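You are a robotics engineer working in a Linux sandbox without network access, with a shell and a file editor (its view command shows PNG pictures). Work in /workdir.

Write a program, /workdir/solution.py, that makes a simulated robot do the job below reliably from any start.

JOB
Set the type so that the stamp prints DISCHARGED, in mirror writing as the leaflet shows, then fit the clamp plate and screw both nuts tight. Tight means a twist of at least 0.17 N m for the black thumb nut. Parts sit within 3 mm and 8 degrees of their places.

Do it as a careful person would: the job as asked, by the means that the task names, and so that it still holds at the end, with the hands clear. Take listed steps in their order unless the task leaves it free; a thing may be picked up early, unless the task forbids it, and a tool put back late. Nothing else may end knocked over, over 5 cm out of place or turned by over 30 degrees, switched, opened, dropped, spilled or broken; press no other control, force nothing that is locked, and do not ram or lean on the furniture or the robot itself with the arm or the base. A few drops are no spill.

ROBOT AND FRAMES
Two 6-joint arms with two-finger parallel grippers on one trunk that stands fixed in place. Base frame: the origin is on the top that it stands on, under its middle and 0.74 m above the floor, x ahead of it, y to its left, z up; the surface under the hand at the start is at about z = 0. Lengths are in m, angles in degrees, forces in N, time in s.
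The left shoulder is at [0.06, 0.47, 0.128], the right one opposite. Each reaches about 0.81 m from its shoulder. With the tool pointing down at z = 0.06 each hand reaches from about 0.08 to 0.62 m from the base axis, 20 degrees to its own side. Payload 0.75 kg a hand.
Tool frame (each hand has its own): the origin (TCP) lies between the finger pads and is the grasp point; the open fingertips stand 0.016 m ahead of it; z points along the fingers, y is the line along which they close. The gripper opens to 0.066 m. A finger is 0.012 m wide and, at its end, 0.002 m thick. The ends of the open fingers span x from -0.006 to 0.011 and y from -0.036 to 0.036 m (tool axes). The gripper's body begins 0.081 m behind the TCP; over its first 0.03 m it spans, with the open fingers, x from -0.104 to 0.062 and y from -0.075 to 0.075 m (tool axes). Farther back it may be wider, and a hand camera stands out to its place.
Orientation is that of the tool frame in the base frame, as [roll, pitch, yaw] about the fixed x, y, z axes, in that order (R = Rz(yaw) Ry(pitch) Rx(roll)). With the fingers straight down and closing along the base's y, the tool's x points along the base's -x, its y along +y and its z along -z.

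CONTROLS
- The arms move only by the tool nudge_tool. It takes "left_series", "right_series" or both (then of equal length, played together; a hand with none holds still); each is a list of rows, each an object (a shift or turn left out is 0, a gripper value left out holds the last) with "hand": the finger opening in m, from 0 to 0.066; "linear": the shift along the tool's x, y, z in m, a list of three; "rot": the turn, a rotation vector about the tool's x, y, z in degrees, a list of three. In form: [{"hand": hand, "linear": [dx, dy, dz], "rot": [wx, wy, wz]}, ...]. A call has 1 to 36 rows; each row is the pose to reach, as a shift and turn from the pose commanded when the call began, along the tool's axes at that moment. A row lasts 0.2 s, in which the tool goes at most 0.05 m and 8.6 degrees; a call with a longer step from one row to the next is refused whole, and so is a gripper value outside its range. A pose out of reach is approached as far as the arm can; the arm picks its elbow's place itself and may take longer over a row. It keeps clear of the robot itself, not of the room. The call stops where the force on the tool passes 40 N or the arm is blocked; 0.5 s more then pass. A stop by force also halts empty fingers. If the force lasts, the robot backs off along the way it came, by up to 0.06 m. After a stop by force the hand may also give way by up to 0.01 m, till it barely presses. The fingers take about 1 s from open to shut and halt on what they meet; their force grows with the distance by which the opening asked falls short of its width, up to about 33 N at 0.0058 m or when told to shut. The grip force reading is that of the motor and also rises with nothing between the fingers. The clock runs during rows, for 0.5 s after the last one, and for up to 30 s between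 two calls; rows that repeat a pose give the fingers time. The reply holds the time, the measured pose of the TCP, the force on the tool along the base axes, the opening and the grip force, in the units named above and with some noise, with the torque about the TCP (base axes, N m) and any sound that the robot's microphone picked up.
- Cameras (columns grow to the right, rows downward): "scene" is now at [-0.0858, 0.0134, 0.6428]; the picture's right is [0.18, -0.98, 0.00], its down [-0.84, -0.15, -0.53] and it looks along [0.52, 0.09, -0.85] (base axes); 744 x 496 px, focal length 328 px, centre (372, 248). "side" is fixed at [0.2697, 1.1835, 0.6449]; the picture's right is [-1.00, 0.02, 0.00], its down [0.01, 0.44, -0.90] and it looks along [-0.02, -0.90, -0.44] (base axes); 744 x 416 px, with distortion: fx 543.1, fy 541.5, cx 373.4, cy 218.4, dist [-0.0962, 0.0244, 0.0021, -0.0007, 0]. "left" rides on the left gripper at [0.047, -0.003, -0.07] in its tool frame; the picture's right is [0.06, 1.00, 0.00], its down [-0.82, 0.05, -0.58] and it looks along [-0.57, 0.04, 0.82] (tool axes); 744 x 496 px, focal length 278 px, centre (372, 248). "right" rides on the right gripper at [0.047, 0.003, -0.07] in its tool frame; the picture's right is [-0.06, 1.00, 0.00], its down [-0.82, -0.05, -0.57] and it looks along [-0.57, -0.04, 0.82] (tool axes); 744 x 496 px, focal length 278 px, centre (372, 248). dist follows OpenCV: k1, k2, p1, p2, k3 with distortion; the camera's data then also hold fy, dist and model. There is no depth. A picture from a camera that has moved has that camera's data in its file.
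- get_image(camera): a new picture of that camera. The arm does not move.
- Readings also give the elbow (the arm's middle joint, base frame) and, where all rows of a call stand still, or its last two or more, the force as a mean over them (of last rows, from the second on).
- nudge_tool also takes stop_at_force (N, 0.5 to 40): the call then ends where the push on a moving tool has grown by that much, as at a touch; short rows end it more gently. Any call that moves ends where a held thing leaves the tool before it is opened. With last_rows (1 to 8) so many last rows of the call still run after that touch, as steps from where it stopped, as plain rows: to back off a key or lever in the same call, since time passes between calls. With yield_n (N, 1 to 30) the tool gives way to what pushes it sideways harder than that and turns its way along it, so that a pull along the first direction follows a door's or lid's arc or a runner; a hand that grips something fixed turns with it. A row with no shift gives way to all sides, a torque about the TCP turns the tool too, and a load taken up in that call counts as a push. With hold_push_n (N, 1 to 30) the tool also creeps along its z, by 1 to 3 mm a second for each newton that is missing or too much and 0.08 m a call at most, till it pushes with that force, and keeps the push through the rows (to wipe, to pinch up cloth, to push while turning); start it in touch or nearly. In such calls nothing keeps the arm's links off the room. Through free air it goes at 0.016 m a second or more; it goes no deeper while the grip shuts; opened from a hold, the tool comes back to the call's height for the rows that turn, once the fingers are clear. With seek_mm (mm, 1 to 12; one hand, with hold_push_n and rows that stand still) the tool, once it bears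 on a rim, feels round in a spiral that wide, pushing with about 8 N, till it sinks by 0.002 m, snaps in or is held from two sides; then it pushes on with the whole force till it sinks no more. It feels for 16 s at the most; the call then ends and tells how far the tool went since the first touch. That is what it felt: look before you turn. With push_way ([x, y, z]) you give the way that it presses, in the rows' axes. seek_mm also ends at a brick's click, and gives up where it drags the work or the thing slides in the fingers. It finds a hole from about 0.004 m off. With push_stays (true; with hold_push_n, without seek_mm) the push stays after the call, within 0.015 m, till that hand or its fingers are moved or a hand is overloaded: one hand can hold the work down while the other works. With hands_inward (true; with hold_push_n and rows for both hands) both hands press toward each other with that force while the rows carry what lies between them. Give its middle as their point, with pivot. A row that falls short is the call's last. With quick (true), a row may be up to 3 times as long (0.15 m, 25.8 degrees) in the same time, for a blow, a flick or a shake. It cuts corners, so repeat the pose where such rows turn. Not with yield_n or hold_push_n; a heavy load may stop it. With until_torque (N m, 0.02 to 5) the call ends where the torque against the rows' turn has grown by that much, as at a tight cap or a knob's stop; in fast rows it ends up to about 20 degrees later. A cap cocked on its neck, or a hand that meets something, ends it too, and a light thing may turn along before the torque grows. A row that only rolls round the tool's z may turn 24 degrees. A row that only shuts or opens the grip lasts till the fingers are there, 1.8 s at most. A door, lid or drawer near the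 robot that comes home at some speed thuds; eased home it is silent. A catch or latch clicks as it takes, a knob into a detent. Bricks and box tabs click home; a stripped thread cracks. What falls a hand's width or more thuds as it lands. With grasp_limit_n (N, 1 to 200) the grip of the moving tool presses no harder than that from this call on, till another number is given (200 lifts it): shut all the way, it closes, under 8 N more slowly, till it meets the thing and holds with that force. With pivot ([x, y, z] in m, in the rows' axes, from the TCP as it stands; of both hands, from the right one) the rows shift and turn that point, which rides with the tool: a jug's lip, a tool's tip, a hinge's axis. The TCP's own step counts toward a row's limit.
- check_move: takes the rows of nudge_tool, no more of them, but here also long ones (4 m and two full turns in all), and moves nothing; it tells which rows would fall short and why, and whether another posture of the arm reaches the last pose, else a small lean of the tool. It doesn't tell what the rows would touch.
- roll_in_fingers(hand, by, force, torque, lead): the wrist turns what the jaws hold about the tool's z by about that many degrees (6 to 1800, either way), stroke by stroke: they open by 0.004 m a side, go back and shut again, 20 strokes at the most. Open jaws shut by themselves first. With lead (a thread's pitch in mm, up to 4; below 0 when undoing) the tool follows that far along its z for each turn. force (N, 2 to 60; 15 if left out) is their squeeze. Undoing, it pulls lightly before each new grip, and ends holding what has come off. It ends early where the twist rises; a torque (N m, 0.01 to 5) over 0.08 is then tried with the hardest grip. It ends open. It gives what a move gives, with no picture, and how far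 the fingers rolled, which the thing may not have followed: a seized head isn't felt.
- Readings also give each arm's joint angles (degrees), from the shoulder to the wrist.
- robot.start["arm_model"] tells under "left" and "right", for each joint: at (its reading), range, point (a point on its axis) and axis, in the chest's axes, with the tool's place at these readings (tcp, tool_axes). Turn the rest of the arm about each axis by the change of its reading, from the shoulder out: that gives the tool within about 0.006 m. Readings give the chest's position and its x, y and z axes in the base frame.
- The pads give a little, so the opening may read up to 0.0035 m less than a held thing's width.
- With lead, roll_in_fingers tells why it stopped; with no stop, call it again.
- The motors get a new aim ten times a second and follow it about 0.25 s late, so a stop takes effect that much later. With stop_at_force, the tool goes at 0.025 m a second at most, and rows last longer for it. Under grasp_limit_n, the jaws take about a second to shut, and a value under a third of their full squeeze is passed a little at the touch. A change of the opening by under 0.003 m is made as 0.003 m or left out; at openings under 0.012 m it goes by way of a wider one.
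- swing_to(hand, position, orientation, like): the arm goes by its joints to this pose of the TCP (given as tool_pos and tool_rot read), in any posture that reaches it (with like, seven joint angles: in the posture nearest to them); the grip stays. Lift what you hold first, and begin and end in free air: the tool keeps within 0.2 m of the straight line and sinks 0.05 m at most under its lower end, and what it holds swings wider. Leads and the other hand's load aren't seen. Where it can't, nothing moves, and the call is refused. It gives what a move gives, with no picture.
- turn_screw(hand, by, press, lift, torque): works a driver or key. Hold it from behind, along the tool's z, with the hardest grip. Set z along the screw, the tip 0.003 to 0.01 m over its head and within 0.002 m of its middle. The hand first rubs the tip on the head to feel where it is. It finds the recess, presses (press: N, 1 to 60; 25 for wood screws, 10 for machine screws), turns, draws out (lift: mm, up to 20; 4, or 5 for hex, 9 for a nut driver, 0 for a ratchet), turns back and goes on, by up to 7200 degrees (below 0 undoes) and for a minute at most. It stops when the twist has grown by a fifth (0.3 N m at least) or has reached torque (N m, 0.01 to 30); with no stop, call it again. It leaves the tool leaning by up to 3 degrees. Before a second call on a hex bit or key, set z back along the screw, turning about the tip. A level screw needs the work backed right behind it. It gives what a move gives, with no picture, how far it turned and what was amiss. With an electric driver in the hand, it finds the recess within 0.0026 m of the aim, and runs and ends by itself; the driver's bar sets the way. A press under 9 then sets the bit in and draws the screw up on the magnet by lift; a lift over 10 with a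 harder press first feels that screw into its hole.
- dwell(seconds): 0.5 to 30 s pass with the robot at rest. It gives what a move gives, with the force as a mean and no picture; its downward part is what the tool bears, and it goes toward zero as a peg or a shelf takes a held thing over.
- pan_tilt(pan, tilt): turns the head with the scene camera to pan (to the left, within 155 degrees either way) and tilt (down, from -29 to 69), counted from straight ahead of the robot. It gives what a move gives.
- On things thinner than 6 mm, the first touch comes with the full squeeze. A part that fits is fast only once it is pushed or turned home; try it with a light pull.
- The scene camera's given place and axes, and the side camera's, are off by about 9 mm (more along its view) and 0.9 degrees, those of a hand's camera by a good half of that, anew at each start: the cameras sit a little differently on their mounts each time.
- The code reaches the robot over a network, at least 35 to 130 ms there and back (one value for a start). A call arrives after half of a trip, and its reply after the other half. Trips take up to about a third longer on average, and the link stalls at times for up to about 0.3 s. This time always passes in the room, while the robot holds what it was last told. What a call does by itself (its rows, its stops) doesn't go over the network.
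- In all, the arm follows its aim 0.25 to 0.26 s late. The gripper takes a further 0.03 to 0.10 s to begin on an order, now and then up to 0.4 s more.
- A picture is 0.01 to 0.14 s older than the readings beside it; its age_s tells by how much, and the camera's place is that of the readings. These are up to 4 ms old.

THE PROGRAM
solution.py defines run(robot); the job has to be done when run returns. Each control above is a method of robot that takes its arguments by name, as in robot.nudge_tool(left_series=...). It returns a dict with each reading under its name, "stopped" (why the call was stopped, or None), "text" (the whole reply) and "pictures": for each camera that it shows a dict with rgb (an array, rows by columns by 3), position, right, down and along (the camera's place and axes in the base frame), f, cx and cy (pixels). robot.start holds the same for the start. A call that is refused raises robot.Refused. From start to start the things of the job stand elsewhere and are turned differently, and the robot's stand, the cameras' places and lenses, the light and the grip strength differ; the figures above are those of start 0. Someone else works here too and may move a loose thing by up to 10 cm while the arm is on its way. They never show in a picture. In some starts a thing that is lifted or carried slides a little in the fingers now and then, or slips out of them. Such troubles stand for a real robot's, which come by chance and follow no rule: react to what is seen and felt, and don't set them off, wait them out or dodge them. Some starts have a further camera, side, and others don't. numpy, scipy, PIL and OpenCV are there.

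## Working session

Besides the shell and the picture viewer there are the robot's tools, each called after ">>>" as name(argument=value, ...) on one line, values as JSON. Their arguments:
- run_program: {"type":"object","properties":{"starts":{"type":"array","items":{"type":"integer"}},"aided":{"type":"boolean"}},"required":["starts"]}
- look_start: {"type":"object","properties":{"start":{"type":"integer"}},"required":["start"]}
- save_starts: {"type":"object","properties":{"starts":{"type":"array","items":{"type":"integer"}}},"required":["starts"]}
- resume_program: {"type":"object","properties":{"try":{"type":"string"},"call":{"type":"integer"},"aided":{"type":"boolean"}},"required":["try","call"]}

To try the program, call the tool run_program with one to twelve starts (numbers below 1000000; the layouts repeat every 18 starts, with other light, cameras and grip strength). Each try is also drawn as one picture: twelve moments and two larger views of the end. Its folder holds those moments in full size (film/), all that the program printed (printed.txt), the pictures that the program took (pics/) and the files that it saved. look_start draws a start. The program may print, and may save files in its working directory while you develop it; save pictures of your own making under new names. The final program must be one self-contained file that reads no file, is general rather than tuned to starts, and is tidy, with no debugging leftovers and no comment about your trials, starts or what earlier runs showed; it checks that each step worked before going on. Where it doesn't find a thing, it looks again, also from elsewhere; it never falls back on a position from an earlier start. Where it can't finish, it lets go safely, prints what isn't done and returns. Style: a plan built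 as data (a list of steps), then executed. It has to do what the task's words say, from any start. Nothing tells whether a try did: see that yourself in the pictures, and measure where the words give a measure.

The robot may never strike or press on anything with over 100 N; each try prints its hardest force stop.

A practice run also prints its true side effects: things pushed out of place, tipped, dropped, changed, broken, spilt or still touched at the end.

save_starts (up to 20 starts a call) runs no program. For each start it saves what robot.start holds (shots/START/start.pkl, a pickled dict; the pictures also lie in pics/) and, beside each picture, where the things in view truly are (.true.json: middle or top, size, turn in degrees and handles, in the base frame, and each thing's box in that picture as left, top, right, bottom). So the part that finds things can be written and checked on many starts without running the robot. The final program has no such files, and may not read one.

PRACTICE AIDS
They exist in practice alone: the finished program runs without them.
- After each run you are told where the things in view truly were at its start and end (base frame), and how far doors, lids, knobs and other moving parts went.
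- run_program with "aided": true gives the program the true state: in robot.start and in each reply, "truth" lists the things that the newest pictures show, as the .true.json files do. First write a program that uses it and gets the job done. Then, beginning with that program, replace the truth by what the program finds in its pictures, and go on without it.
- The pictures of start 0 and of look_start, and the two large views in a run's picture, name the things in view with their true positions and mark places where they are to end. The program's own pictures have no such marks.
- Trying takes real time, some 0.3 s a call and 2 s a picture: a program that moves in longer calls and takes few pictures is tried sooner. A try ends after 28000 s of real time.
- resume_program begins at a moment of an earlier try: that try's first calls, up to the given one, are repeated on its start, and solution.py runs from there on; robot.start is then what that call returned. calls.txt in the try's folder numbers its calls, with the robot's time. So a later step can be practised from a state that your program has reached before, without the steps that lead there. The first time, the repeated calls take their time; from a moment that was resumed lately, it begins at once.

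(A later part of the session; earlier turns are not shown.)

```bash
cd /workdir && ls -la . parts src tools && wc -l parts/*.py && cat parts/a_geometry.py parts/b_vision.py
```

```text
.:
total 48
drwxr-xr-x 10 agent agent 4096 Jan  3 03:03 .
drwxr-xr-x 22 root  root  4096 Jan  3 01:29 ..
drwxr-xr-x  2 agent agent 4096 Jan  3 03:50 parts
drwxr-xr-x  2 agent agent 4096 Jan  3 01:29 pics
drwxr-xr-x 25 agent agent 4096 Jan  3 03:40 runs
drwxr-xr-x 20 agent agent 4096 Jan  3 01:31 shots
-rw-r--r--  1 agent agent 1327 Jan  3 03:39 solution.py
drwxr-xr-x  3 agent agent 4096 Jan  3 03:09 src
drwxr-xr-x  3 agent agent 4096 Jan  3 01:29 start0
drwxr-xr-x  2 agent agent 4096 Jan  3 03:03 tools
drwxr-xr-x  2 agent agent 4096 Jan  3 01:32 v

parts:
total 96
drwxr-xr-x  2 agent agent  4096 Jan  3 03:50 .
drwxr-xr-x 10 agent agent  4096 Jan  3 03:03 ..
-rw-r--r--  1 agent agent  2954 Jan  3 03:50 a_geometry.py
-rw-r--r--  1 agent agent 13459 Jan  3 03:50 b_vision.py
-rw-r--r--  1 agent agent 16609 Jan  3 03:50 c_arm.py
-rw-r--r--  1 agent agent 13942 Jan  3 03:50 d_find.py
-rw-r--r--  1 agent agent  5396 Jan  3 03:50 e_grips.py
-rw-r--r--  1 agent agent 17116 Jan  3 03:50 f_job.py
-rw-r--r--  1 agent agent  1078 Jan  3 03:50 g_run.py

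src:
total 108
drwxr-xr-x  3 agent agent  4096 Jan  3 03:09 .
drwxr-xr-x 10 agent agent  4096 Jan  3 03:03 ..
drwxr-xr-x  2 agent agent  4096 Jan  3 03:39 __pycache__
-rw-r--r--  1 agent agent  2286 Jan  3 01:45 arm0.py
-rw-r--r--  1 agent agent  2026 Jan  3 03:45 dev.py
-rw-r--r--  1 agent agent  1640 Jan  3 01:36 kin0.py
-rw-r--r--  1 agent agent 70554 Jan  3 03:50 stamp.py
-rw-r--r--  1 agent agent  8755 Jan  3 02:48 vis0.py

tools:
total 20
drwxr-xr-x  2 agent agent 4096 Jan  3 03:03 .
drwxr-xr-x 10 agent agent 4096 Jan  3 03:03 ..
-rw-r--r--  1 agent agent  207 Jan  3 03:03 build.py
-rw-r--r--  1 agent agent  891 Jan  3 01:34 mont.py
-rw-r--r--  1 agent agent 1381 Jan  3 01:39 plot.py
   97 parts/a_geometry.py
  261 parts/b_vision.py
  326 parts/c_arm.py
  268 parts/d_find.py
   93 parts/e_grips.py
  350 parts/f_job.py
   31 parts/g_run.py
 1426 total
"""Sets the stamp's type to DISCHARGED, fits the clamp plate and screws both nuts tight.

Lengths are in mm. Poses are 4 x 4 matrices in the board frame: its origin lies on the table under the
middle of the holder, x points to the leaflet, y along the holder to the robot's left, z up.
The arms' readings are some degrees off, so each arm first calibrates itself against the board's edges
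with its own camera. Every loose part is then found, taken and placed by what the hand cameras show.
"""
import copy
import itertools

import cv2
import numpy as np
from numpy.linalg import inv, norm
from scipy.spatial.transform import Rotation

WORD = "DISCHARGED"
SIDES = ("left", "right")

BOARD_TOP = 10.0
BOARD_X, BOARD_Y = (-115.0, 155.0), 330.0
POCKETS = [(x, s * y) for x in (45, -55) for y in (180, 235, 290) for s in (1, -1)]
SLOT_PITCH, SLOT_FLOOR, SLOT_RIM = 13.48, 72.0, 80.2
STUD_Y, COLLAR_TOP, STUD_TOP = 98.0, 81.2, 95.0
FINGER_TIP = 15.25
DOWN = np.diag([-1.0, 1.0, -1.0, 1.0])


class Failed(Exception):
    """A step, or one attempt at it, did not work."""


# ---------------------------------------------------------------- poses

def shift(x=0.0, y=0.0, z=0.0):
    pose = np.eye(4)
    pose[:3, 3] = x, y, z
    return pose


def exp6(twist):
    """The pose for a shift and a rotation vector."""
    pose = shift(*twist[:3])
    pose[:3, :3] = cv2.Rodrigues(np.array(twist[3:], float))[0]
    return pose


def log6(pose):
    return np.r_[pose[:3, 3], Rotation.from_matrix(pose[:3, :3]).as_rotvec()]


def turn(x=0.0, y=0.0, z=0.0):
    """The pose for a rotation vector in degrees."""
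    return exp6(np.radians([0, 0, 0, x, y, z]))


def hanging(x, y, z, yaw=0.0, pitch=0.0):
    """A tool pose with the fingers down. At yaw 0 the camera is on the robot's side, at -90 on its left."""
    return shift(x, y, z) @ turn(z=yaw) @ DOWN @ turn(y=pitch)


def frame(origin, axes):
    pose = shift(*origin)
    pose[:3, :3] = Rotation.from_matrix(np.transpose(axes)).as_matrix()
    return pose


def apply(pose, points):
    return np.asarray(points, float) @ pose[:3, :3].T + pose[:3, 3]


def skew(v):
    return np.array([[0, -v[2], v[1]], [v[2], 0, -v[0]], [-v[1], v[0], 0]])


def adjoint(pose):
    """Carries a twist from the pose's own frame into the frame that it is given in."""
    carry = np.kron(np.eye(2), pose[:3, :3])
    carry[:3, 3:] = skew(pose[:3, 3]) @ pose[:3, :3]
    return carry


def spread(mm, degrees):
    """A covariance of twists from standard deviations, one for all three axes or one for each."""
    return np.diag(np.r_[np.ones(3) * mm, np.ones(3) * np.radians(degrees)] ** 2)


def heading(pose, axis=0):
    return np.degrees(np.arctan2(pose[1, axis], pose[0, axis]))


def lean(pose):
    """The angle in degrees between the pose's z and the vertical."""
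    return np.degrees(np.arccos(np.clip(pose[2, 2], -1, 1)))


def wrap(degrees, period=360):
    return (degrees + period / 2) % period - period / 2


# ---------------------------------------------------------------- edge models and pictures

def box(x, y, z, paint=1):
    return [min(x), min(y), min(z), max(x), max(y), max(z), paint]


def line(start, end, count):
    """Sample points and their tangents along a straight edge."""
    start, end = np.array(start, float), np.array(end, float)
    points = start + (end - start) * (np.arange(count)[:, None] + 0.5) / count
    return np.c_[points, np.tile((end - start) / norm(end - start), (count, 1))]


def ring(x, y, z, radius, count=12):
    angle = np.arange(count) * 2 * np.pi / count
    cos, sin = np.cos(angle), np.sin(angle)
    return np.c_[x + radius * cos, y + radius * sin, z + 0 * cos, -sin, cos, 0 * cos]


def hidden(boxes, eye, points):
    """Which of the points lie behind one of the boxes."""
    ray = eye - points
    ray = np.where(abs(ray) < 1e-6, 1e-6, ray)[:, None]
    near = (boxes[:, :3] + 0.05 - points[:, None]) / ray
    far = (boxes[:, 3:6] - 0.05 - points[:, None]) / ray
    enter, leave = np.minimum(near, far).max(2), np.maximum(near, far).min(2)
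    return ((enter < leave) & (leave > 0) & (enter < 1)).any(1)


class Solid:
    """A thing made of boxes, with sample points on its creases, its paint borders and further curves."""

    def __init__(self, boxes, curves=(), step=3.0):
        self.boxes = np.array(boxes, float).reshape(-1, 7)
        samples = np.vstack([self.creases(step), *curves])
        self.points, self.tangents = samples[:, :3], samples[:, 3:]

    def creases(self, step):
        samples = [np.zeros((0, 6))]
        for corners, axis, i, j in itertools.product(self.boxes, range(3), (0, 3), (0, 3)):
            start = np.roll([corners[axis], corners[(axis + 1) % 3 + i], corners[(axis + 2) % 3 + j]], axis)
            length = corners[axis + 3] - corners[axis]
            if length > 1.3 * step:
                count = int(length / (step if length < 200 else 2 * step))
                samples.append(line(start, start + np.eye(3)[axis] * length, count))
        samples = np.vstack(samples)
        u, v = (0.3 * np.roll(samples[:, 3:], k, 1) for k in (1, 2))
        around = [samples[:, None, :3] + (a * u + b * v)[:, None] for a in (1, -1) for b in (1, -1)]
        paints = np.sort([(((p > self.boxes[:, :3]) & (p < self.boxes[:, 3:6])).all(2) * self.boxes[:, 6])
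                          .max(1, initial=0) for p in around], 0)
        filled = (paints > 0).sum(0)
        samples = samples[(filled % 2 == 1) | ((filled == 2) & (paints[2] != paints[3]))]
        return samples[np.unique(np.round(samples[:, :3] / 0.8), axis=0, return_index=True)[1]]


def holder_boxes():
    return ([box((-20.7, 20.7), (-111.8, 111.8), (56, 66), 3), box((-18.8, 18.8), (-109.7, 109.7), (66, 71.8), 5)]
            + [box((s * 11.8, s * 15.6), (-70, 70), (71.8, SLOT_RIM), 4) for s in (1, -1)]
            + [box((-11.8, 11.8), k * SLOT_PITCH + np.array([-0.65, 0.65]), (71.8, 79.8), 6) for k in range(-5, 6)])


def board_boxes():
    boxes = [box(BOARD_X, (-BOARD_Y, BOARD_Y), (0, 9.9)), box((-107.5, 147.5), (-322.5, 322.5), (9, BOARD_TOP), 2)]
    for (x, y), s in itertools.product(POCKETS, (1, -1)):
        boxes += [box((x + s * 11.9, x + s * 14.6), (y - 9.1, y + 9.1), (10, 13)),
                  box((x - 11.9, x + 11.9), (y + s * 6.4, y + s * 9.1), (10, 13))]
    for s in (1, -1):
        boxes += [box((-29.8, 29.8), (s * 73.2, s * 116.7), (10, 56)),
                  box((-21.7, 21.7), (s * 112.7, s * 116.7), (56, 63.7)),
                  box((21.7, 29.8), (s * 73.2, s * 116.7), (56, 63.7)),
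                  box((-21.7, -29.8), (s * 73.2, s * 116.7), (56, 63.7))]
    return boxes


def finger_solid(opening):
    """The outline of both fingers as their own camera sees it, in the tool frame."""
    edges = (((9.64, 4.01, 10), (14.05, 13.78, -12), 12), ((8, 0, FINGER_TIP), (-1, 0, FINGER_TIP), 8),
             ((-3.11, 0.49, 10), (-23.13, 6.07, -45), 20))
    return Solid([], [line(*((x, s * (y + opening / 2), z) for x, y, z in ends), count)
                      for *ends, count in edges for s in (1, -1)])


STUD_RINGS = [ring(0, s * STUD_Y, z, r) for s in (1, -1) for z, r in ((COLLAR_TOP, 7.9), (STUD_TOP, 2))]
HOLDER = Solid(holder_boxes(), STUD_RINGS, step=2)
BOARD = Solid(board_boxes() + holder_boxes(), STUD_RINGS)
FINGER_SHADE = [(8.6, 0, FINGER_TIP), (9, 1.7, FINGER_TIP), (16.3, 19, -23.5), (16.5, 30, -28), (17, 160, -28),
                (-60, 160, -70), (-36, 6, -70), (-23, 5.5, -45), (-1.2, 0, FINGER_TIP)]


class View:
    """A picture with its camera's pose."""

    def __init__(self, rgb, focal, pose):
        self.rgb, self.focal, self.pose = rgb, focal, pose
        self.size = np.array(rgb.shape[1::-1])
        self.free = np.ones(rgb.shape[:2], np.uint8)
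        smooth = cv2.GaussianBlur(rgb.astype(np.float32), (0, 0), 0.7)
        vivid = 2 * smooth - smooth.mean(2, keepdims=True)
        self.gradient = [cv2.Sobel(vivid, -1, 1 - k, k, ksize=1) / 2 for k in (0, 1)]
        self.edge_maps, self.layers = {}, None

    def project(self, points):
        return self.pixels(apply(inv(self.pose), points))

    def pixels(self, local):
        return local[..., :2] / np.maximum(local[..., 2:], 1) * self.focal + (self.size - 1) / 2

    def on_level(self, pixel, z):
        """The point at height z that a pixel shows."""
        ray = self.pose[:3, :3] @ np.r_[pixel - (self.size - 1) / 2, self.focal]
        return self.pose[:3, 3] + ray * (z - self.pose[2, 3]) / min(ray[2], -1e-3)

    def shows(self, pixels):
        inside = ((pixels > 4) & (pixels < self.size - 5)).all(-1)
        column, row = np.moveaxis(np.clip(pixels, 0, self.size - 1).astype(int), -1, 0)
        return inside & (self.free[row, column] > 0)

    def cover(self, outline, margin=4):
        """Leaves the polygon out of all later measurements."""
        corners = [np.round(outline).astype(np.int32)]
        cv2.fillPoly(self.free, corners, 0)
        cv2.polylines(self.free, corners, True, 0, 2 * margin)

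    def without(self, parts):
        """This view with the parts left out."""
        view = copy.copy(self)
        view.free = self.free.copy()
        for part in parts:
            if (apply(inv(self.pose), part.corners)[:, 2] > 5).all():
                view.cover(cv2.convexHull(np.float32(self.project(part.corners)))[:, 0], 3)
        return view

    def edges(self, solid, pose):
        """The solid's visible edge samples: their points, pixels and normals in the picture."""
        to_camera = inv(self.pose) @ pose
        local = apply(to_camera, solid.points)
        pixels = self.pixels(local)
        along = self.pixels(local + solid.tangents @ to_camera[:3, :3].T) - pixels
        length = norm(along, axis=1)
        keep = np.flatnonzero((local[:, 2] > 20) & self.shows(pixels) & (length * local[:, 2] > 0.3 * self.focal))
        keep = keep[~hidden(solid.boxes, inv(to_camera)[:3, 3], solid.points[keep])]
        normals = along[keep, ::-1] / length[keep, None] * (1, -1)
        cells = np.round(np.c_[pixels[keep] / 2, abs(normals[:, 0]) * 1.5]) @ (4096, 4, 1)
        apart = np.unique(cells, return_index=True)[1]
        return solid.points[keep[apart]], pixels[keep[apart]], normals[apart]

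    def peaks(self, pixels, normals, reach):
        """Offsets and weights of the strongest edges that cross each normal."""
        step = 0.5 if reach < 8 else 1.0
        offsets = np.arange(-reach, reach + 0.01, step)
        tangents = normals[:, ::-1] * (-1, 1)
        grid = (pixels[:, None, None] + offsets[:, None, None] * normals[:, None, None]
                + np.arange(-2, 3)[:, None] * tangents[:, None, None]).astype(np.float32)
        gx, gy = (cv2.remap(g, grid.reshape(len(pixels), -1, 2), None, cv2.INTER_LINEAR)
                  .reshape(len(pixels), -1, 5, 3).mean(2) for g in self.gradient)
        across, along = (np.sqrt(((gx * d[:, :1, None] + gy * d[:, 1:, None]) ** 2).mean(2))
                         for d in (normals, tangents))
        before, here, after = across[:, :-2], across[:, 1:-1], across[:, 2:]
        strength = np.maximum(here - 1.5 * along[:, 1:-1], 0) * ((here > before) & (here >= after))
        place = offsets[1:-1] + step / 2 * (before - after) / np.minimum(before - 2 * here + after, -1e-6)
        best = np.argsort(-strength, 1)[:, :4]
        strength, place = (np.take_along_axis(a, best, 1) for a in (strength, place))
        weight = strength ** 2 / (strength ** 2 + 36) * np.sqrt(strength / (strength[:, :1] + 1e-6))
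        return np.where(strength > 0, place, 0), weight

    def edge_map(self, blur):
        """How much of an edge there is near each pixel, for eight directions."""
        if blur not in self.edge_maps:
            gx, gy = self.gradient
            xx, xy, yy = (gx * gx).mean(2), (gx * gy).mean(2), (gy * gy).mean(2)
            maps = []
            for angle in np.arange(8) * np.pi / 8:
                cos, sin = np.float32([np.cos(angle), np.sin(angle)])
                across = np.maximum(xx * cos * cos + 2 * xy * cos * sin + yy * sin * sin, 0)
                edge = np.maximum(np.sqrt(across) - 1.5 * np.sqrt(np.maximum(xx + yy - across, 0)), 0) ** 2
                edge = edge / (edge + 36) * self.free
                maps.append(cv2.GaussianBlur(edge, (0, 0), blur) - cv2.GaussianBlur(edge, (0, 0), 4 * blur))
            self.edge_maps[blur] = np.array(maps)
        return self.edge_maps[blur]


def scan(solid, view, pose, moves, blur=2):
    """The best of the poses move @ pose by the edges under the solid's outline, with its score."""
    points, _, normals = view.edges(solid, pose)
    if len(points) < 10:
        return -1.0, pose
    some = slice(None, None, 1 + len(points) // 300)
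    direction = np.round(np.arctan2(normals[some, 1], normals[some, 0]) / np.pi * 8).astype(int) % 8
    to_camera = (inv(view.pose) @ moves @ pose).astype(np.float32)
    local = points[some].astype(np.float32) @ to_camera[:, :3, :3].transpose(0, 2, 1) + to_camera[:, None, :3, 3]
    pixels = np.clip(view.pixels(local) + 0.5, 0, view.size - 1).astype(int)
    scores = view.edge_map(blur)[direction, pixels[..., 1], pixels[..., 0]].mean(1)
    return scores.max(), moves[scores.argmax()] @ pose


def shifts(*ranges):
    """All shifts of a grid, as an array of poses."""
    grid = np.stack(np.meshgrid(*ranges), -1).reshape(-1, 3)
    moves = np.tile(np.eye(4), (len(grid), 1, 1))
    moves[:, :3, 3] = grid
    return moves


WIDE = ((16, 6), (12, 4), (8, 3), (4, 1.5), (3, 0.8), (3, 0.6))
NEAR, FINE = WIDE[2:], WIDE[3:]


def fit(sightings, pose, covariance, stages=NEAR, expected=None):
    """Moves a pose till the edges of each (solid, view) lie on those in the picture.

    Gives the pose, the share of edges that were found, and the information that the pictures hold on it.
    """
    expected = pose if expected is None else expected
    prior = inv(covariance)
    for reach, sigma in stages:
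        rows = []
        for solid, view in sightings:
            points, pixels, normals = view.edges(solid, pose)
            if len(points):
                to_camera = inv(view.pose) @ pose
                local = apply(to_camera, points)
                slope = np.c_[normals, -(normals * local[:, :2]).sum(1) / local[:, 2]] * view.focal / local[:, 2:]
                slope = slope @ to_camera[:3, :3]
                rows.append((np.c_[slope, np.cross(points, slope)], *view.peaks(pixels, normals, reach)))
        if sum(len(row[0]) for row in rows) < 10:
            return pose, 0.0, np.zeros((6, 6))
        jacobian, places, weights = (np.vstack(column) for column in zip(*rows))
        twist, pull = np.zeros(6), prior @ log6(inv(pose) @ expected)
        for _ in range(8):
            match = weights * np.exp(-0.5 * ((places - (jacobian @ twist)[:, None]) / sigma) ** 2)
            match /= match.sum(1, keepdims=True) + 0.15
            found, trust = match.sum(1), 0.1 / sigma ** 2
            information = trust * jacobian.T @ (jacobian * found[:, None])
            twist = np.linalg.solve(information + prior, trust * jacobian.T @ (match * places).sum(1) + pull)
        pose = pose @ exp6(twist)
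    return pose, found.mean(), information


def lock_board(view):
    """Finds the board in a hand camera's picture whose pose may be several degrees off."""
    def about_camera(move):
        return view.pose @ move @ inv(view.pose)

    angles = np.arange(-9, 9.1, 0.5)
    moves = about_camera(np.array([turn(x, y) for x in angles for y in angles]))
    guesses = [scan(BOARD, view, about_camera(shift(z=z) @ turn(z=roll)), moves)
               for roll in range(-6, 7, 2) for z in (-18, 0, 18)]
    guesses.sort(key=lambda guess: -guess[0])
    return max((fit([(BOARD, view)], guess, spread(40, 6), WIDE) for _, guess in guesses[:4]), key=lambda f: f[1])


def board_in_scene(picture):
    """The board's pose in the robot's base frame from the scene camera, with its score."""
    camera = frame(1000 * np.array(picture["position"]), [picture[k] for k in ("right", "down", "along")])
    view = View(picture["rgb"], picture["f"], camera)
    moves = shifts(np.arange(-150, 151, 5), np.arange(-150, 151, 5), 0)
    guesses = [scan(BOARD, view, shift(260, 20) @ turn(z=yaw), moves) for yaw in range(-24, 25, 2)]
    guesses.sort(key=lambda guess: -guess[0])
    return max((fit([(BOARD, view)], guess, spread(10, 1)) for _, guess in guesses[:3]), key=lambda f: f[1])[:2]
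```

```bash
cd /workdir && cat parts/c_arm.py
```

```text
# ---------------------------------------------------------------- one arm

JOINTS = [0, 1, 3, 4, 5, 6]
CAMERA_NOISE = spread((0.4, 0.4, 0.6), (0.2, 0.2, 0.12))
JOINT_NOISE = np.radians([0.12, 0.2, 0.2, 0.15, 0.15, 0.2])
TRAVEL_Z = 150.0


class Arm:
    """An arm with its camera. The true tool pose is base @ chain(readings + offsets)."""

    def __init__(self, robot, side):
        self.robot, self.side = robot, side
        model, chest = robot.start["arm_model"][side], np.array(robot.start["chest position"])
        self.rest = np.radians(model["at"])[JOINTS]
        self.limits = np.radians(model["range"])[JOINTS].T
        self.pivots = 1000 * (np.array(model["point"])[JOINTS] + chest)
        self.axes = np.array([axis / norm(axis) for axis in np.array(model["axis"])[JOINTS]])
        self.rest_pose = frame(1000 * (model["tcp"] + chest), model["tool_axes"])
        self.base, self.offsets = np.eye(4), np.zeros(6)
        self.read(robot.start)
        picture = robot.start["pictures"][side]
        camera = frame(1000 * np.array(picture["position"]), [picture[k] for k in ("right", "down", "along")])
        self.mount = inv(self.chain(self.q)[0]) @ camera
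        self.mount_prior = self.mount, inv(spread(6, 0.7))
        self.base_prior = self.base
        self.sightings, self.finger_sightings = [], []
        self.command = self.aim = None
        self.sag, self.adrift = np.zeros(6), True

    # kinematics

    def chain(self, q):
        """The tool pose for these joint angles, and each joint's twist in the tool frame."""
        pose, twists = np.eye(4), []
        for axis, pivot, angle in zip(self.axes, self.pivots, q - self.rest):
            direction = pose[:3, :3] @ axis
            twists.append(np.r_[skew(apply(pose, pivot)) @ direction, direction])
            joint = exp6(np.r_[0, 0, 0, axis * angle])
            joint[:3, 3] = pivot - joint[:3, :3] @ pivot
            pose = pose @ joint
        pose = pose @ self.rest_pose
        return pose, adjoint(inv(pose)) @ np.transpose(twists)

    def unchain(self, pose, q):
        """The joint angles near q for a tool pose, or None."""
        for _ in range(25):
            reached, jacobian = self.chain(q)
            step = np.linalg.lstsq(jacobian, log6(inv(reached) @ pose), rcond=None)[0]
            q = q + step * min(1.0, 0.4 / (abs(step).max() + 1e-12))
            if abs(step).max() < 1e-5:
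                return q
        return None

    def tool_at(self, q):
        return self.base @ self.chain(q + self.offsets)[0]

    @property
    def tool(self):
        return self.tool_at(self.q)

    @property
    def shoulder(self):
        return apply(self.base, self.pivots[1])

    def solve(self, pose, margin=4.0):
        """The joint readings for a tool pose with the elbow up and well bent, or None."""
        local = inv(self.base) @ pose
        way = local[:3, 3] - 200 * local[:3, 2] - self.pivots[1]
        if norm(way) > 590:
            return None
        seed = np.array([np.arctan2(way[1], way[0]) * self.axes[0, 2], 0.3, 1.4, 0, 1.3, 0])
        seed[5] = log6(inv(self.chain(seed)[0]) @ local)[5] * self.chain(seed)[1][5, 5]
        q = self.unchain(local, seed)
        if q is None:
            return None
        q = wrap(q - self.offsets, 2 * np.pi)
        inside = (q > self.limits[0] + np.radians(margin)) & (q < self.limits[1] - np.radians(margin))
        return q if inside.all() and abs(q[3]) < 1.9 and q[4] > 0.2 else None

    # moving

    def read(self, reply):
        def reading(name):
            return np.array(reply[f"{self.side}_{name}"], float)

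        pose = shift(*1000 * reading("tool_pos"))
        pose[:3, :3] = Rotation.from_euler("xyz", reading("tool_rot"), degrees=True).as_matrix()
        angles = np.radians(reading("joint angles"))[JOINTS]
        finer = self.unchain(pose, angles)
        self.q = finer if finer is not None and abs(finer - angles).max() < 0.01 else angles
        self.opening = 1000 * float(reading("gripper_width"))
        self.force = self.base[:3, :3] @ reading("wrist_force")
        self.reply = reply
        return reply

    def slack(self, q):
        """How far each joint hangs from its command, and how far friction holds it back."""
        reach = norm((self.chain(q)[0][:3, 3] - self.pivots[1])[:2]) / 1000
        return (np.radians([0, 2.3 * reach - 0.1, 0.55, 0, 0, 0]) + self.sag,
                np.radians([0.3, 0.1 + 1.4 * reach, 0.5, 0.18, 0.2, 0.38]))

    def synchronise(self):
        """Commands the pose that the arm is in, in free air, so that the rows' origin is known."""
        self.lose_command()
        orientation = Rotation.from_matrix(self.command[:3, :3]).as_euler("xyz", degrees=True)
        try:
            self.read(self.robot.swing_to(hand=self.side, position=(self.command[:3, 3] / 1000).tolist(),
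                                          orientation=orientation.tolist(),
                                          like=np.insert(np.degrees(self.aim), 2, 0).tolist()))
            self.adrift = False
        except self.robot.Refused:
            pass

    def lose_command(self):
        """Guesses the commanded pose after a call in which the robot chose it."""
        self.aim = np.clip(self.q - self.slack(self.q)[0], self.limits[0] + 0.01, self.limits[1] - 0.01)
        self.command, self.adrift = self.chain(self.aim)[0], True

    def rows(self, aims):
        steps = [log6(inv(self.command) @ self.chain(aim)[0]) for aim in aims]
        return [{"linear": (step[:3] / 1000).tolist(), "rot": np.degrees(step[3:]).tolist()} for step in steps]

    def play(self, aims, opening=None, **options):
        """Sends joint commands as rows. Gives why the robot stopped, or None."""
        for first in range(0, len(aims), 36):
            rows = self.rows(aims[first:first + 36])
            if opening is not None:
                rows[0]["hand"] = float(np.clip(opening, 0, 66)) / 1000
            stopped = self.read(self.robot.nudge_tool(**{f"{self.side}_series": rows}, **options))["stopped"]
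            self.aim = aims[first:first + 36][-1]
            self.command = self.chain(self.aim)[0]
            if stopped or "hold_push_n" in options:
                self.lose_command()
                return stopped
        return None

    def path(self, start, end, step):
        """Joint readings from start to end, the tool going evenly in height and in distance from the shoulder."""
        first, last = self.tool_at(start), self.tool_at(end)
        ends = np.array([first[:3, 3], last[:3, 3]]) - self.shoulder
        radii = norm(ends[:, :2], axis=1)
        bearings = np.unwrap(np.arctan2(ends[:, 1], ends[:, 0]))
        length = norm([np.diff(radii), np.diff(ends[:, 2]), np.diff(bearings) * radii.max()])
        rotation = log6(inv(first) @ last) * (0, 0, 0, 1, 1, 1)
        direct = norm(rotation) < 1.4 and abs(end - start)[5] < 2.6
        swing = norm(rotation) if direct else abs(end - start)[[0, 3, 5]].sum()
        count = int(max(length / step, swing / np.radians(min(step, 6)))) + 1
        readings = [start]
        for share in np.arange(1, count + 1) / count:
            q = start + (end - start) * share
            radius, bearing, height = (np.interp(share, (0, 1), v) for v in (radii, bearings, ends[:, 2]))
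            pose = first @ exp6(rotation * share) if direct else self.tool_at(q)
            pose[:3, 3] = self.shoulder + (radius * np.cos(bearing), radius * np.sin(bearing), height)
            exact = self.unchain(inv(self.base) @ pose, readings[-1] + self.offsets)
            readings.append(q if exact is None else exact - self.offsets)
        return readings[1:]

    def follow(self, readings, opening=None, **options):
        """Leads the joints through these readings, each commanded ahead by its friction."""
        aims = []
        for before, q in zip([self.q] + readings, readings):
            hang, friction = self.slack(q)
            aims.append(q - hang + friction * np.clip((q - before) * len(readings) / np.radians(0.08), -1, 1))
        if opening is not None:
            aims += aims[-1:] * (2 + int(abs(opening - self.opening) / 12) - len(aims))
        return self.play(aims, opening, **options)

    def route(self, poses, step):
        readings = [self.q]
        for pose in poses:
            q = self.solve(pose, margin=0.5)
            if q is None:
                raise Failed(f"a pose is out of the {self.side} arm's reach")
            readings += self.path(readings[-1], q, step)
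        return readings[1:]

    def move(self, *poses, step=25.0, opening=None):
        """Moves through free air, through each of the poses."""
        before, readings = self.q, self.route(poses, step)
        stopped = self.follow(readings, opening)
        if stopped or norm(self.tool[:3, 3] - poses[-1][:3, 3]) > 20:
            self.lose_command()
            raise Failed(f"the {self.side} arm did not get through: {stopped}")
        if self.adrift:
            self.synchronise()
        else:
            self.learn_sag(readings[-1], readings[-1] - before)

    def learn_sag(self, goal, change):
        """Follows the load by where the joints that bear it came to rest."""
        bearing = (abs(change) > 1e-3) * np.array([0, 1, 1, 0, 1, 0])
        self.sag = self.sag + 0.25 * bearing * np.clip(self.q - goal, -0.02, 0.02)

    def lower(self, pose, step=3.0, force=14):
        """Moves slowly to a pose at which something may be touched. Gives how far above it the tool is."""
        self.follow(self.route([pose], step), stop_at_force=force)
        return self.tool[2, 3] - pose[2, 3]

    def over(self, pose):
        """A reachable pose above this one, high enough to pass over everything, with the tool hanging straighter."""
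        tilt = np.cross(pose[:3, 2], (0, 0, -1))
        straighten = tilt / (norm(tilt) + 1e-9) * np.radians(180 - lean(pose))
        for share, roll in itertools.product((1, 0.7, 0.35, 0) if lean(pose) < 155 else (0, 1), (0, 12, -12, 30, -30)):
            above = shift(*pose[:2, 3], max(pose[2, 3], TRAVEL_Z)) @ exp6(np.r_[0, 0, 0, straighten * share])
            above = above @ shift(*-pose[:3, 3]) @ pose @ turn(z=roll)
            if self.solve(above, margin=1) is not None:
                return above
        return None

    def vias(self, pose):
        """The poses by which the tool gets to this one."""
        here = self.tool
        if norm(log6(inv(here) @ pose) * (1, 1, 1, 100, 100, 100)) < 30:
            return [pose]
        overs = [self.over(end) for end in (here, pose)]
        return [above for above in overs if above is not None] + [pose]

    def travel(self, pose, opening=None):
        self.move(*self.vias(pose), opening=opening)

    def allows(self, *poses):
        """Whether the robot would go there by way of these poses without coming too near itself."""
        readings = self.route(self.vias(poses[0]) + list(poses[1:]), 40)
        rows = self.rows(readings[::-1 - len(readings) // 30][::-1])
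        return "every row is in reach" in self.robot.check_move(**{f"{self.side}_series": rows})["text"]

    def settle(self, pose, mm=(0.5, 0.5, 1.0), degrees=1.0, point=(0, 0, 0), tries=8):
        """Brings a point of the tool within these tolerances of where the pose has it, moving few joints."""
        weights = 1 / np.sqrt(np.diag(spread(mm, degrees)))
        goal = pose @ shift(*point)
        for attempt in range(tries + 1):
            error = weights * log6(inv(self.tool @ shift(*point)) @ goal)
            if abs(error).max() < 1 or attempt == tries:
                return abs(error).max() < 1
            jacobian = weights[:, None] * (adjoint(inv(shift(*point))) @ self.chain(self.q + self.offsets)[1])
            choices = []
            for moving in list(itertools.product((False, True), repeat=6))[1:]:
                part = jacobian * moving
                change = np.linalg.lstsq(part, error, rcond=1e-6)[0]
                choices.append((norm(error - part @ change) ** 2 + 0.2 * norm(part * JOINT_NOISE) ** 2, change))
            change = min(choices, key=lambda choice: choice[0])[1]
            hang, friction = self.slack(self.q)
            wanted = self.q + change
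            if self.play([wanted - hang + friction * np.sign(np.round(change, 6))] * 2):
                raise Failed(f"the {self.side} arm was stopped")
            self.learn_sag(wanted, change)

    def grip(self, opening, **options):
        """Moves only the fingers."""
        self.play([self.aim] * 4, opening, **options)
        return self.opening

    # looking

    def snap(self):
        picture = self.robot.get_image(camera=self.side)["pictures"][self.side]
        view = View(picture["rgb"], picture["f"], self.tool @ self.mount)
        view.q, view.opening = self.q, self.opening
        return view

    def place(self, view, parts=(), lost=False):
        """Masks the fingers and corrects the view's pose, and the calibration, by the board's edges."""
        tool = self.tool_at(view.q)
        view.pose = tool @ self.mount
        for s in (1, -1):
            view.cover(view.project(apply(tool, (FINGER_SHADE + np.array([0, view.opening / 2, 0])) * (1, s, 1))))
        carry = adjoint(view.pose)
        if lost:
            board, view.score, information = lock_board(view)
        else:
            jacobian = self.camera_jacobian(view.q)[1]
            doubt = carry @ (jacobian @ self.covariance @ jacobian.T + CAMERA_NOISE) @ carry.T
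            board, view.score, information = fit([(BOARD, view.without(parts))], np.eye(4), 2 * doubt,
                                                 WIDE if len(self.sightings) < 8 else NEAR)
        if view.score > 0.5:
            view.pose = inv(board) @ view.pose
            information = inv(inv(carry.T @ information @ carry + 1e-4 * np.eye(6)) + CAMERA_NOISE)
            self.sightings.append((view.q, view.pose, information))
            self.calibrate()
        view.tool = view.pose @ inv(self.mount)
        return view

    def camera_jacobian(self, q):
        """The camera's pose and its twists for changes of the base, the joint offsets and the mount."""
        pose, twists = self.chain(q + self.offsets)
        jacobian = np.c_[adjoint(inv(pose @ self.mount)), adjoint(inv(self.mount)) @ twists, np.eye(6)]
        return self.base @ pose @ self.mount, jacobian

    def calibrate(self):
        """Fits base, joint offsets and camera mount to all camera poses that were measured."""
        prior = np.zeros((18, 18))
        prior[:6, :6], prior[12:, 12:] = inv(spread((20, 20, 8), (0.7, 0.7, 1.5))), self.mount_prior[1]
        prior[6:12, 6:12] = np.eye(6) / np.radians(2.5) ** 2
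        for lenience in (1e6, 1e4, 400, 50, 12, 12) if len(self.sightings) < 10 else (12,):
            total = prior.copy()
            pull = prior @ np.r_[log6(inv(self.base) @ self.base_prior), -self.offsets,
                                 log6(inv(self.mount) @ self.mount_prior[0])]
            for q, camera, information in self.sightings[:30] + self.sightings[30:][-60:]:
                model, jacobian = self.camera_jacobian(q)
                miss = log6(inv(model) @ camera)
                weighted = jacobian.T @ information / (1 + miss @ information @ miss / lenience)
                total += weighted @ jacobian
                pull += weighted @ miss
            self.covariance = inv(total)
            change = self.covariance @ pull
            self.base, self.mount = self.base @ exp6(change[:6]), self.mount @ exp6(change[12:])
            self.offsets = self.offsets + change[6:12]

    def see_fingers(self, views):
        """Measures the camera's mount by the fingers' dark outline in pictures with one opening."""
        brightest = np.max([view.rgb for view in views], 0)
        outline = View(np.minimum(brightest.mean(2, keepdims=True), 130).repeat(3, 2), views[0].focal,
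                       self.finger_sightings[0][1].pose if self.finger_sightings else self.mount)
        fingers = finger_solid(views[0].opening)
        self.finger_sightings.append((fingers, outline))
        guess = scan(fingers, outline, np.eye(4), shifts(*[np.arange(-16, 16.1, 1.3)] * 3))[1]
        carry = adjoint(outline.pose)
        tool, score, information = fit(self.finger_sightings, guess, carry @ spread(6, 0.7) @ carry.T,
                                       expected=np.eye(4))
        if score > 0.6:
            self.mount = inv(tool) @ outline.pose
            self.mount_prior = self.mount, carry.T @ information @ carry + inv(spread(6, 0.7))
        return score > 0.6
```

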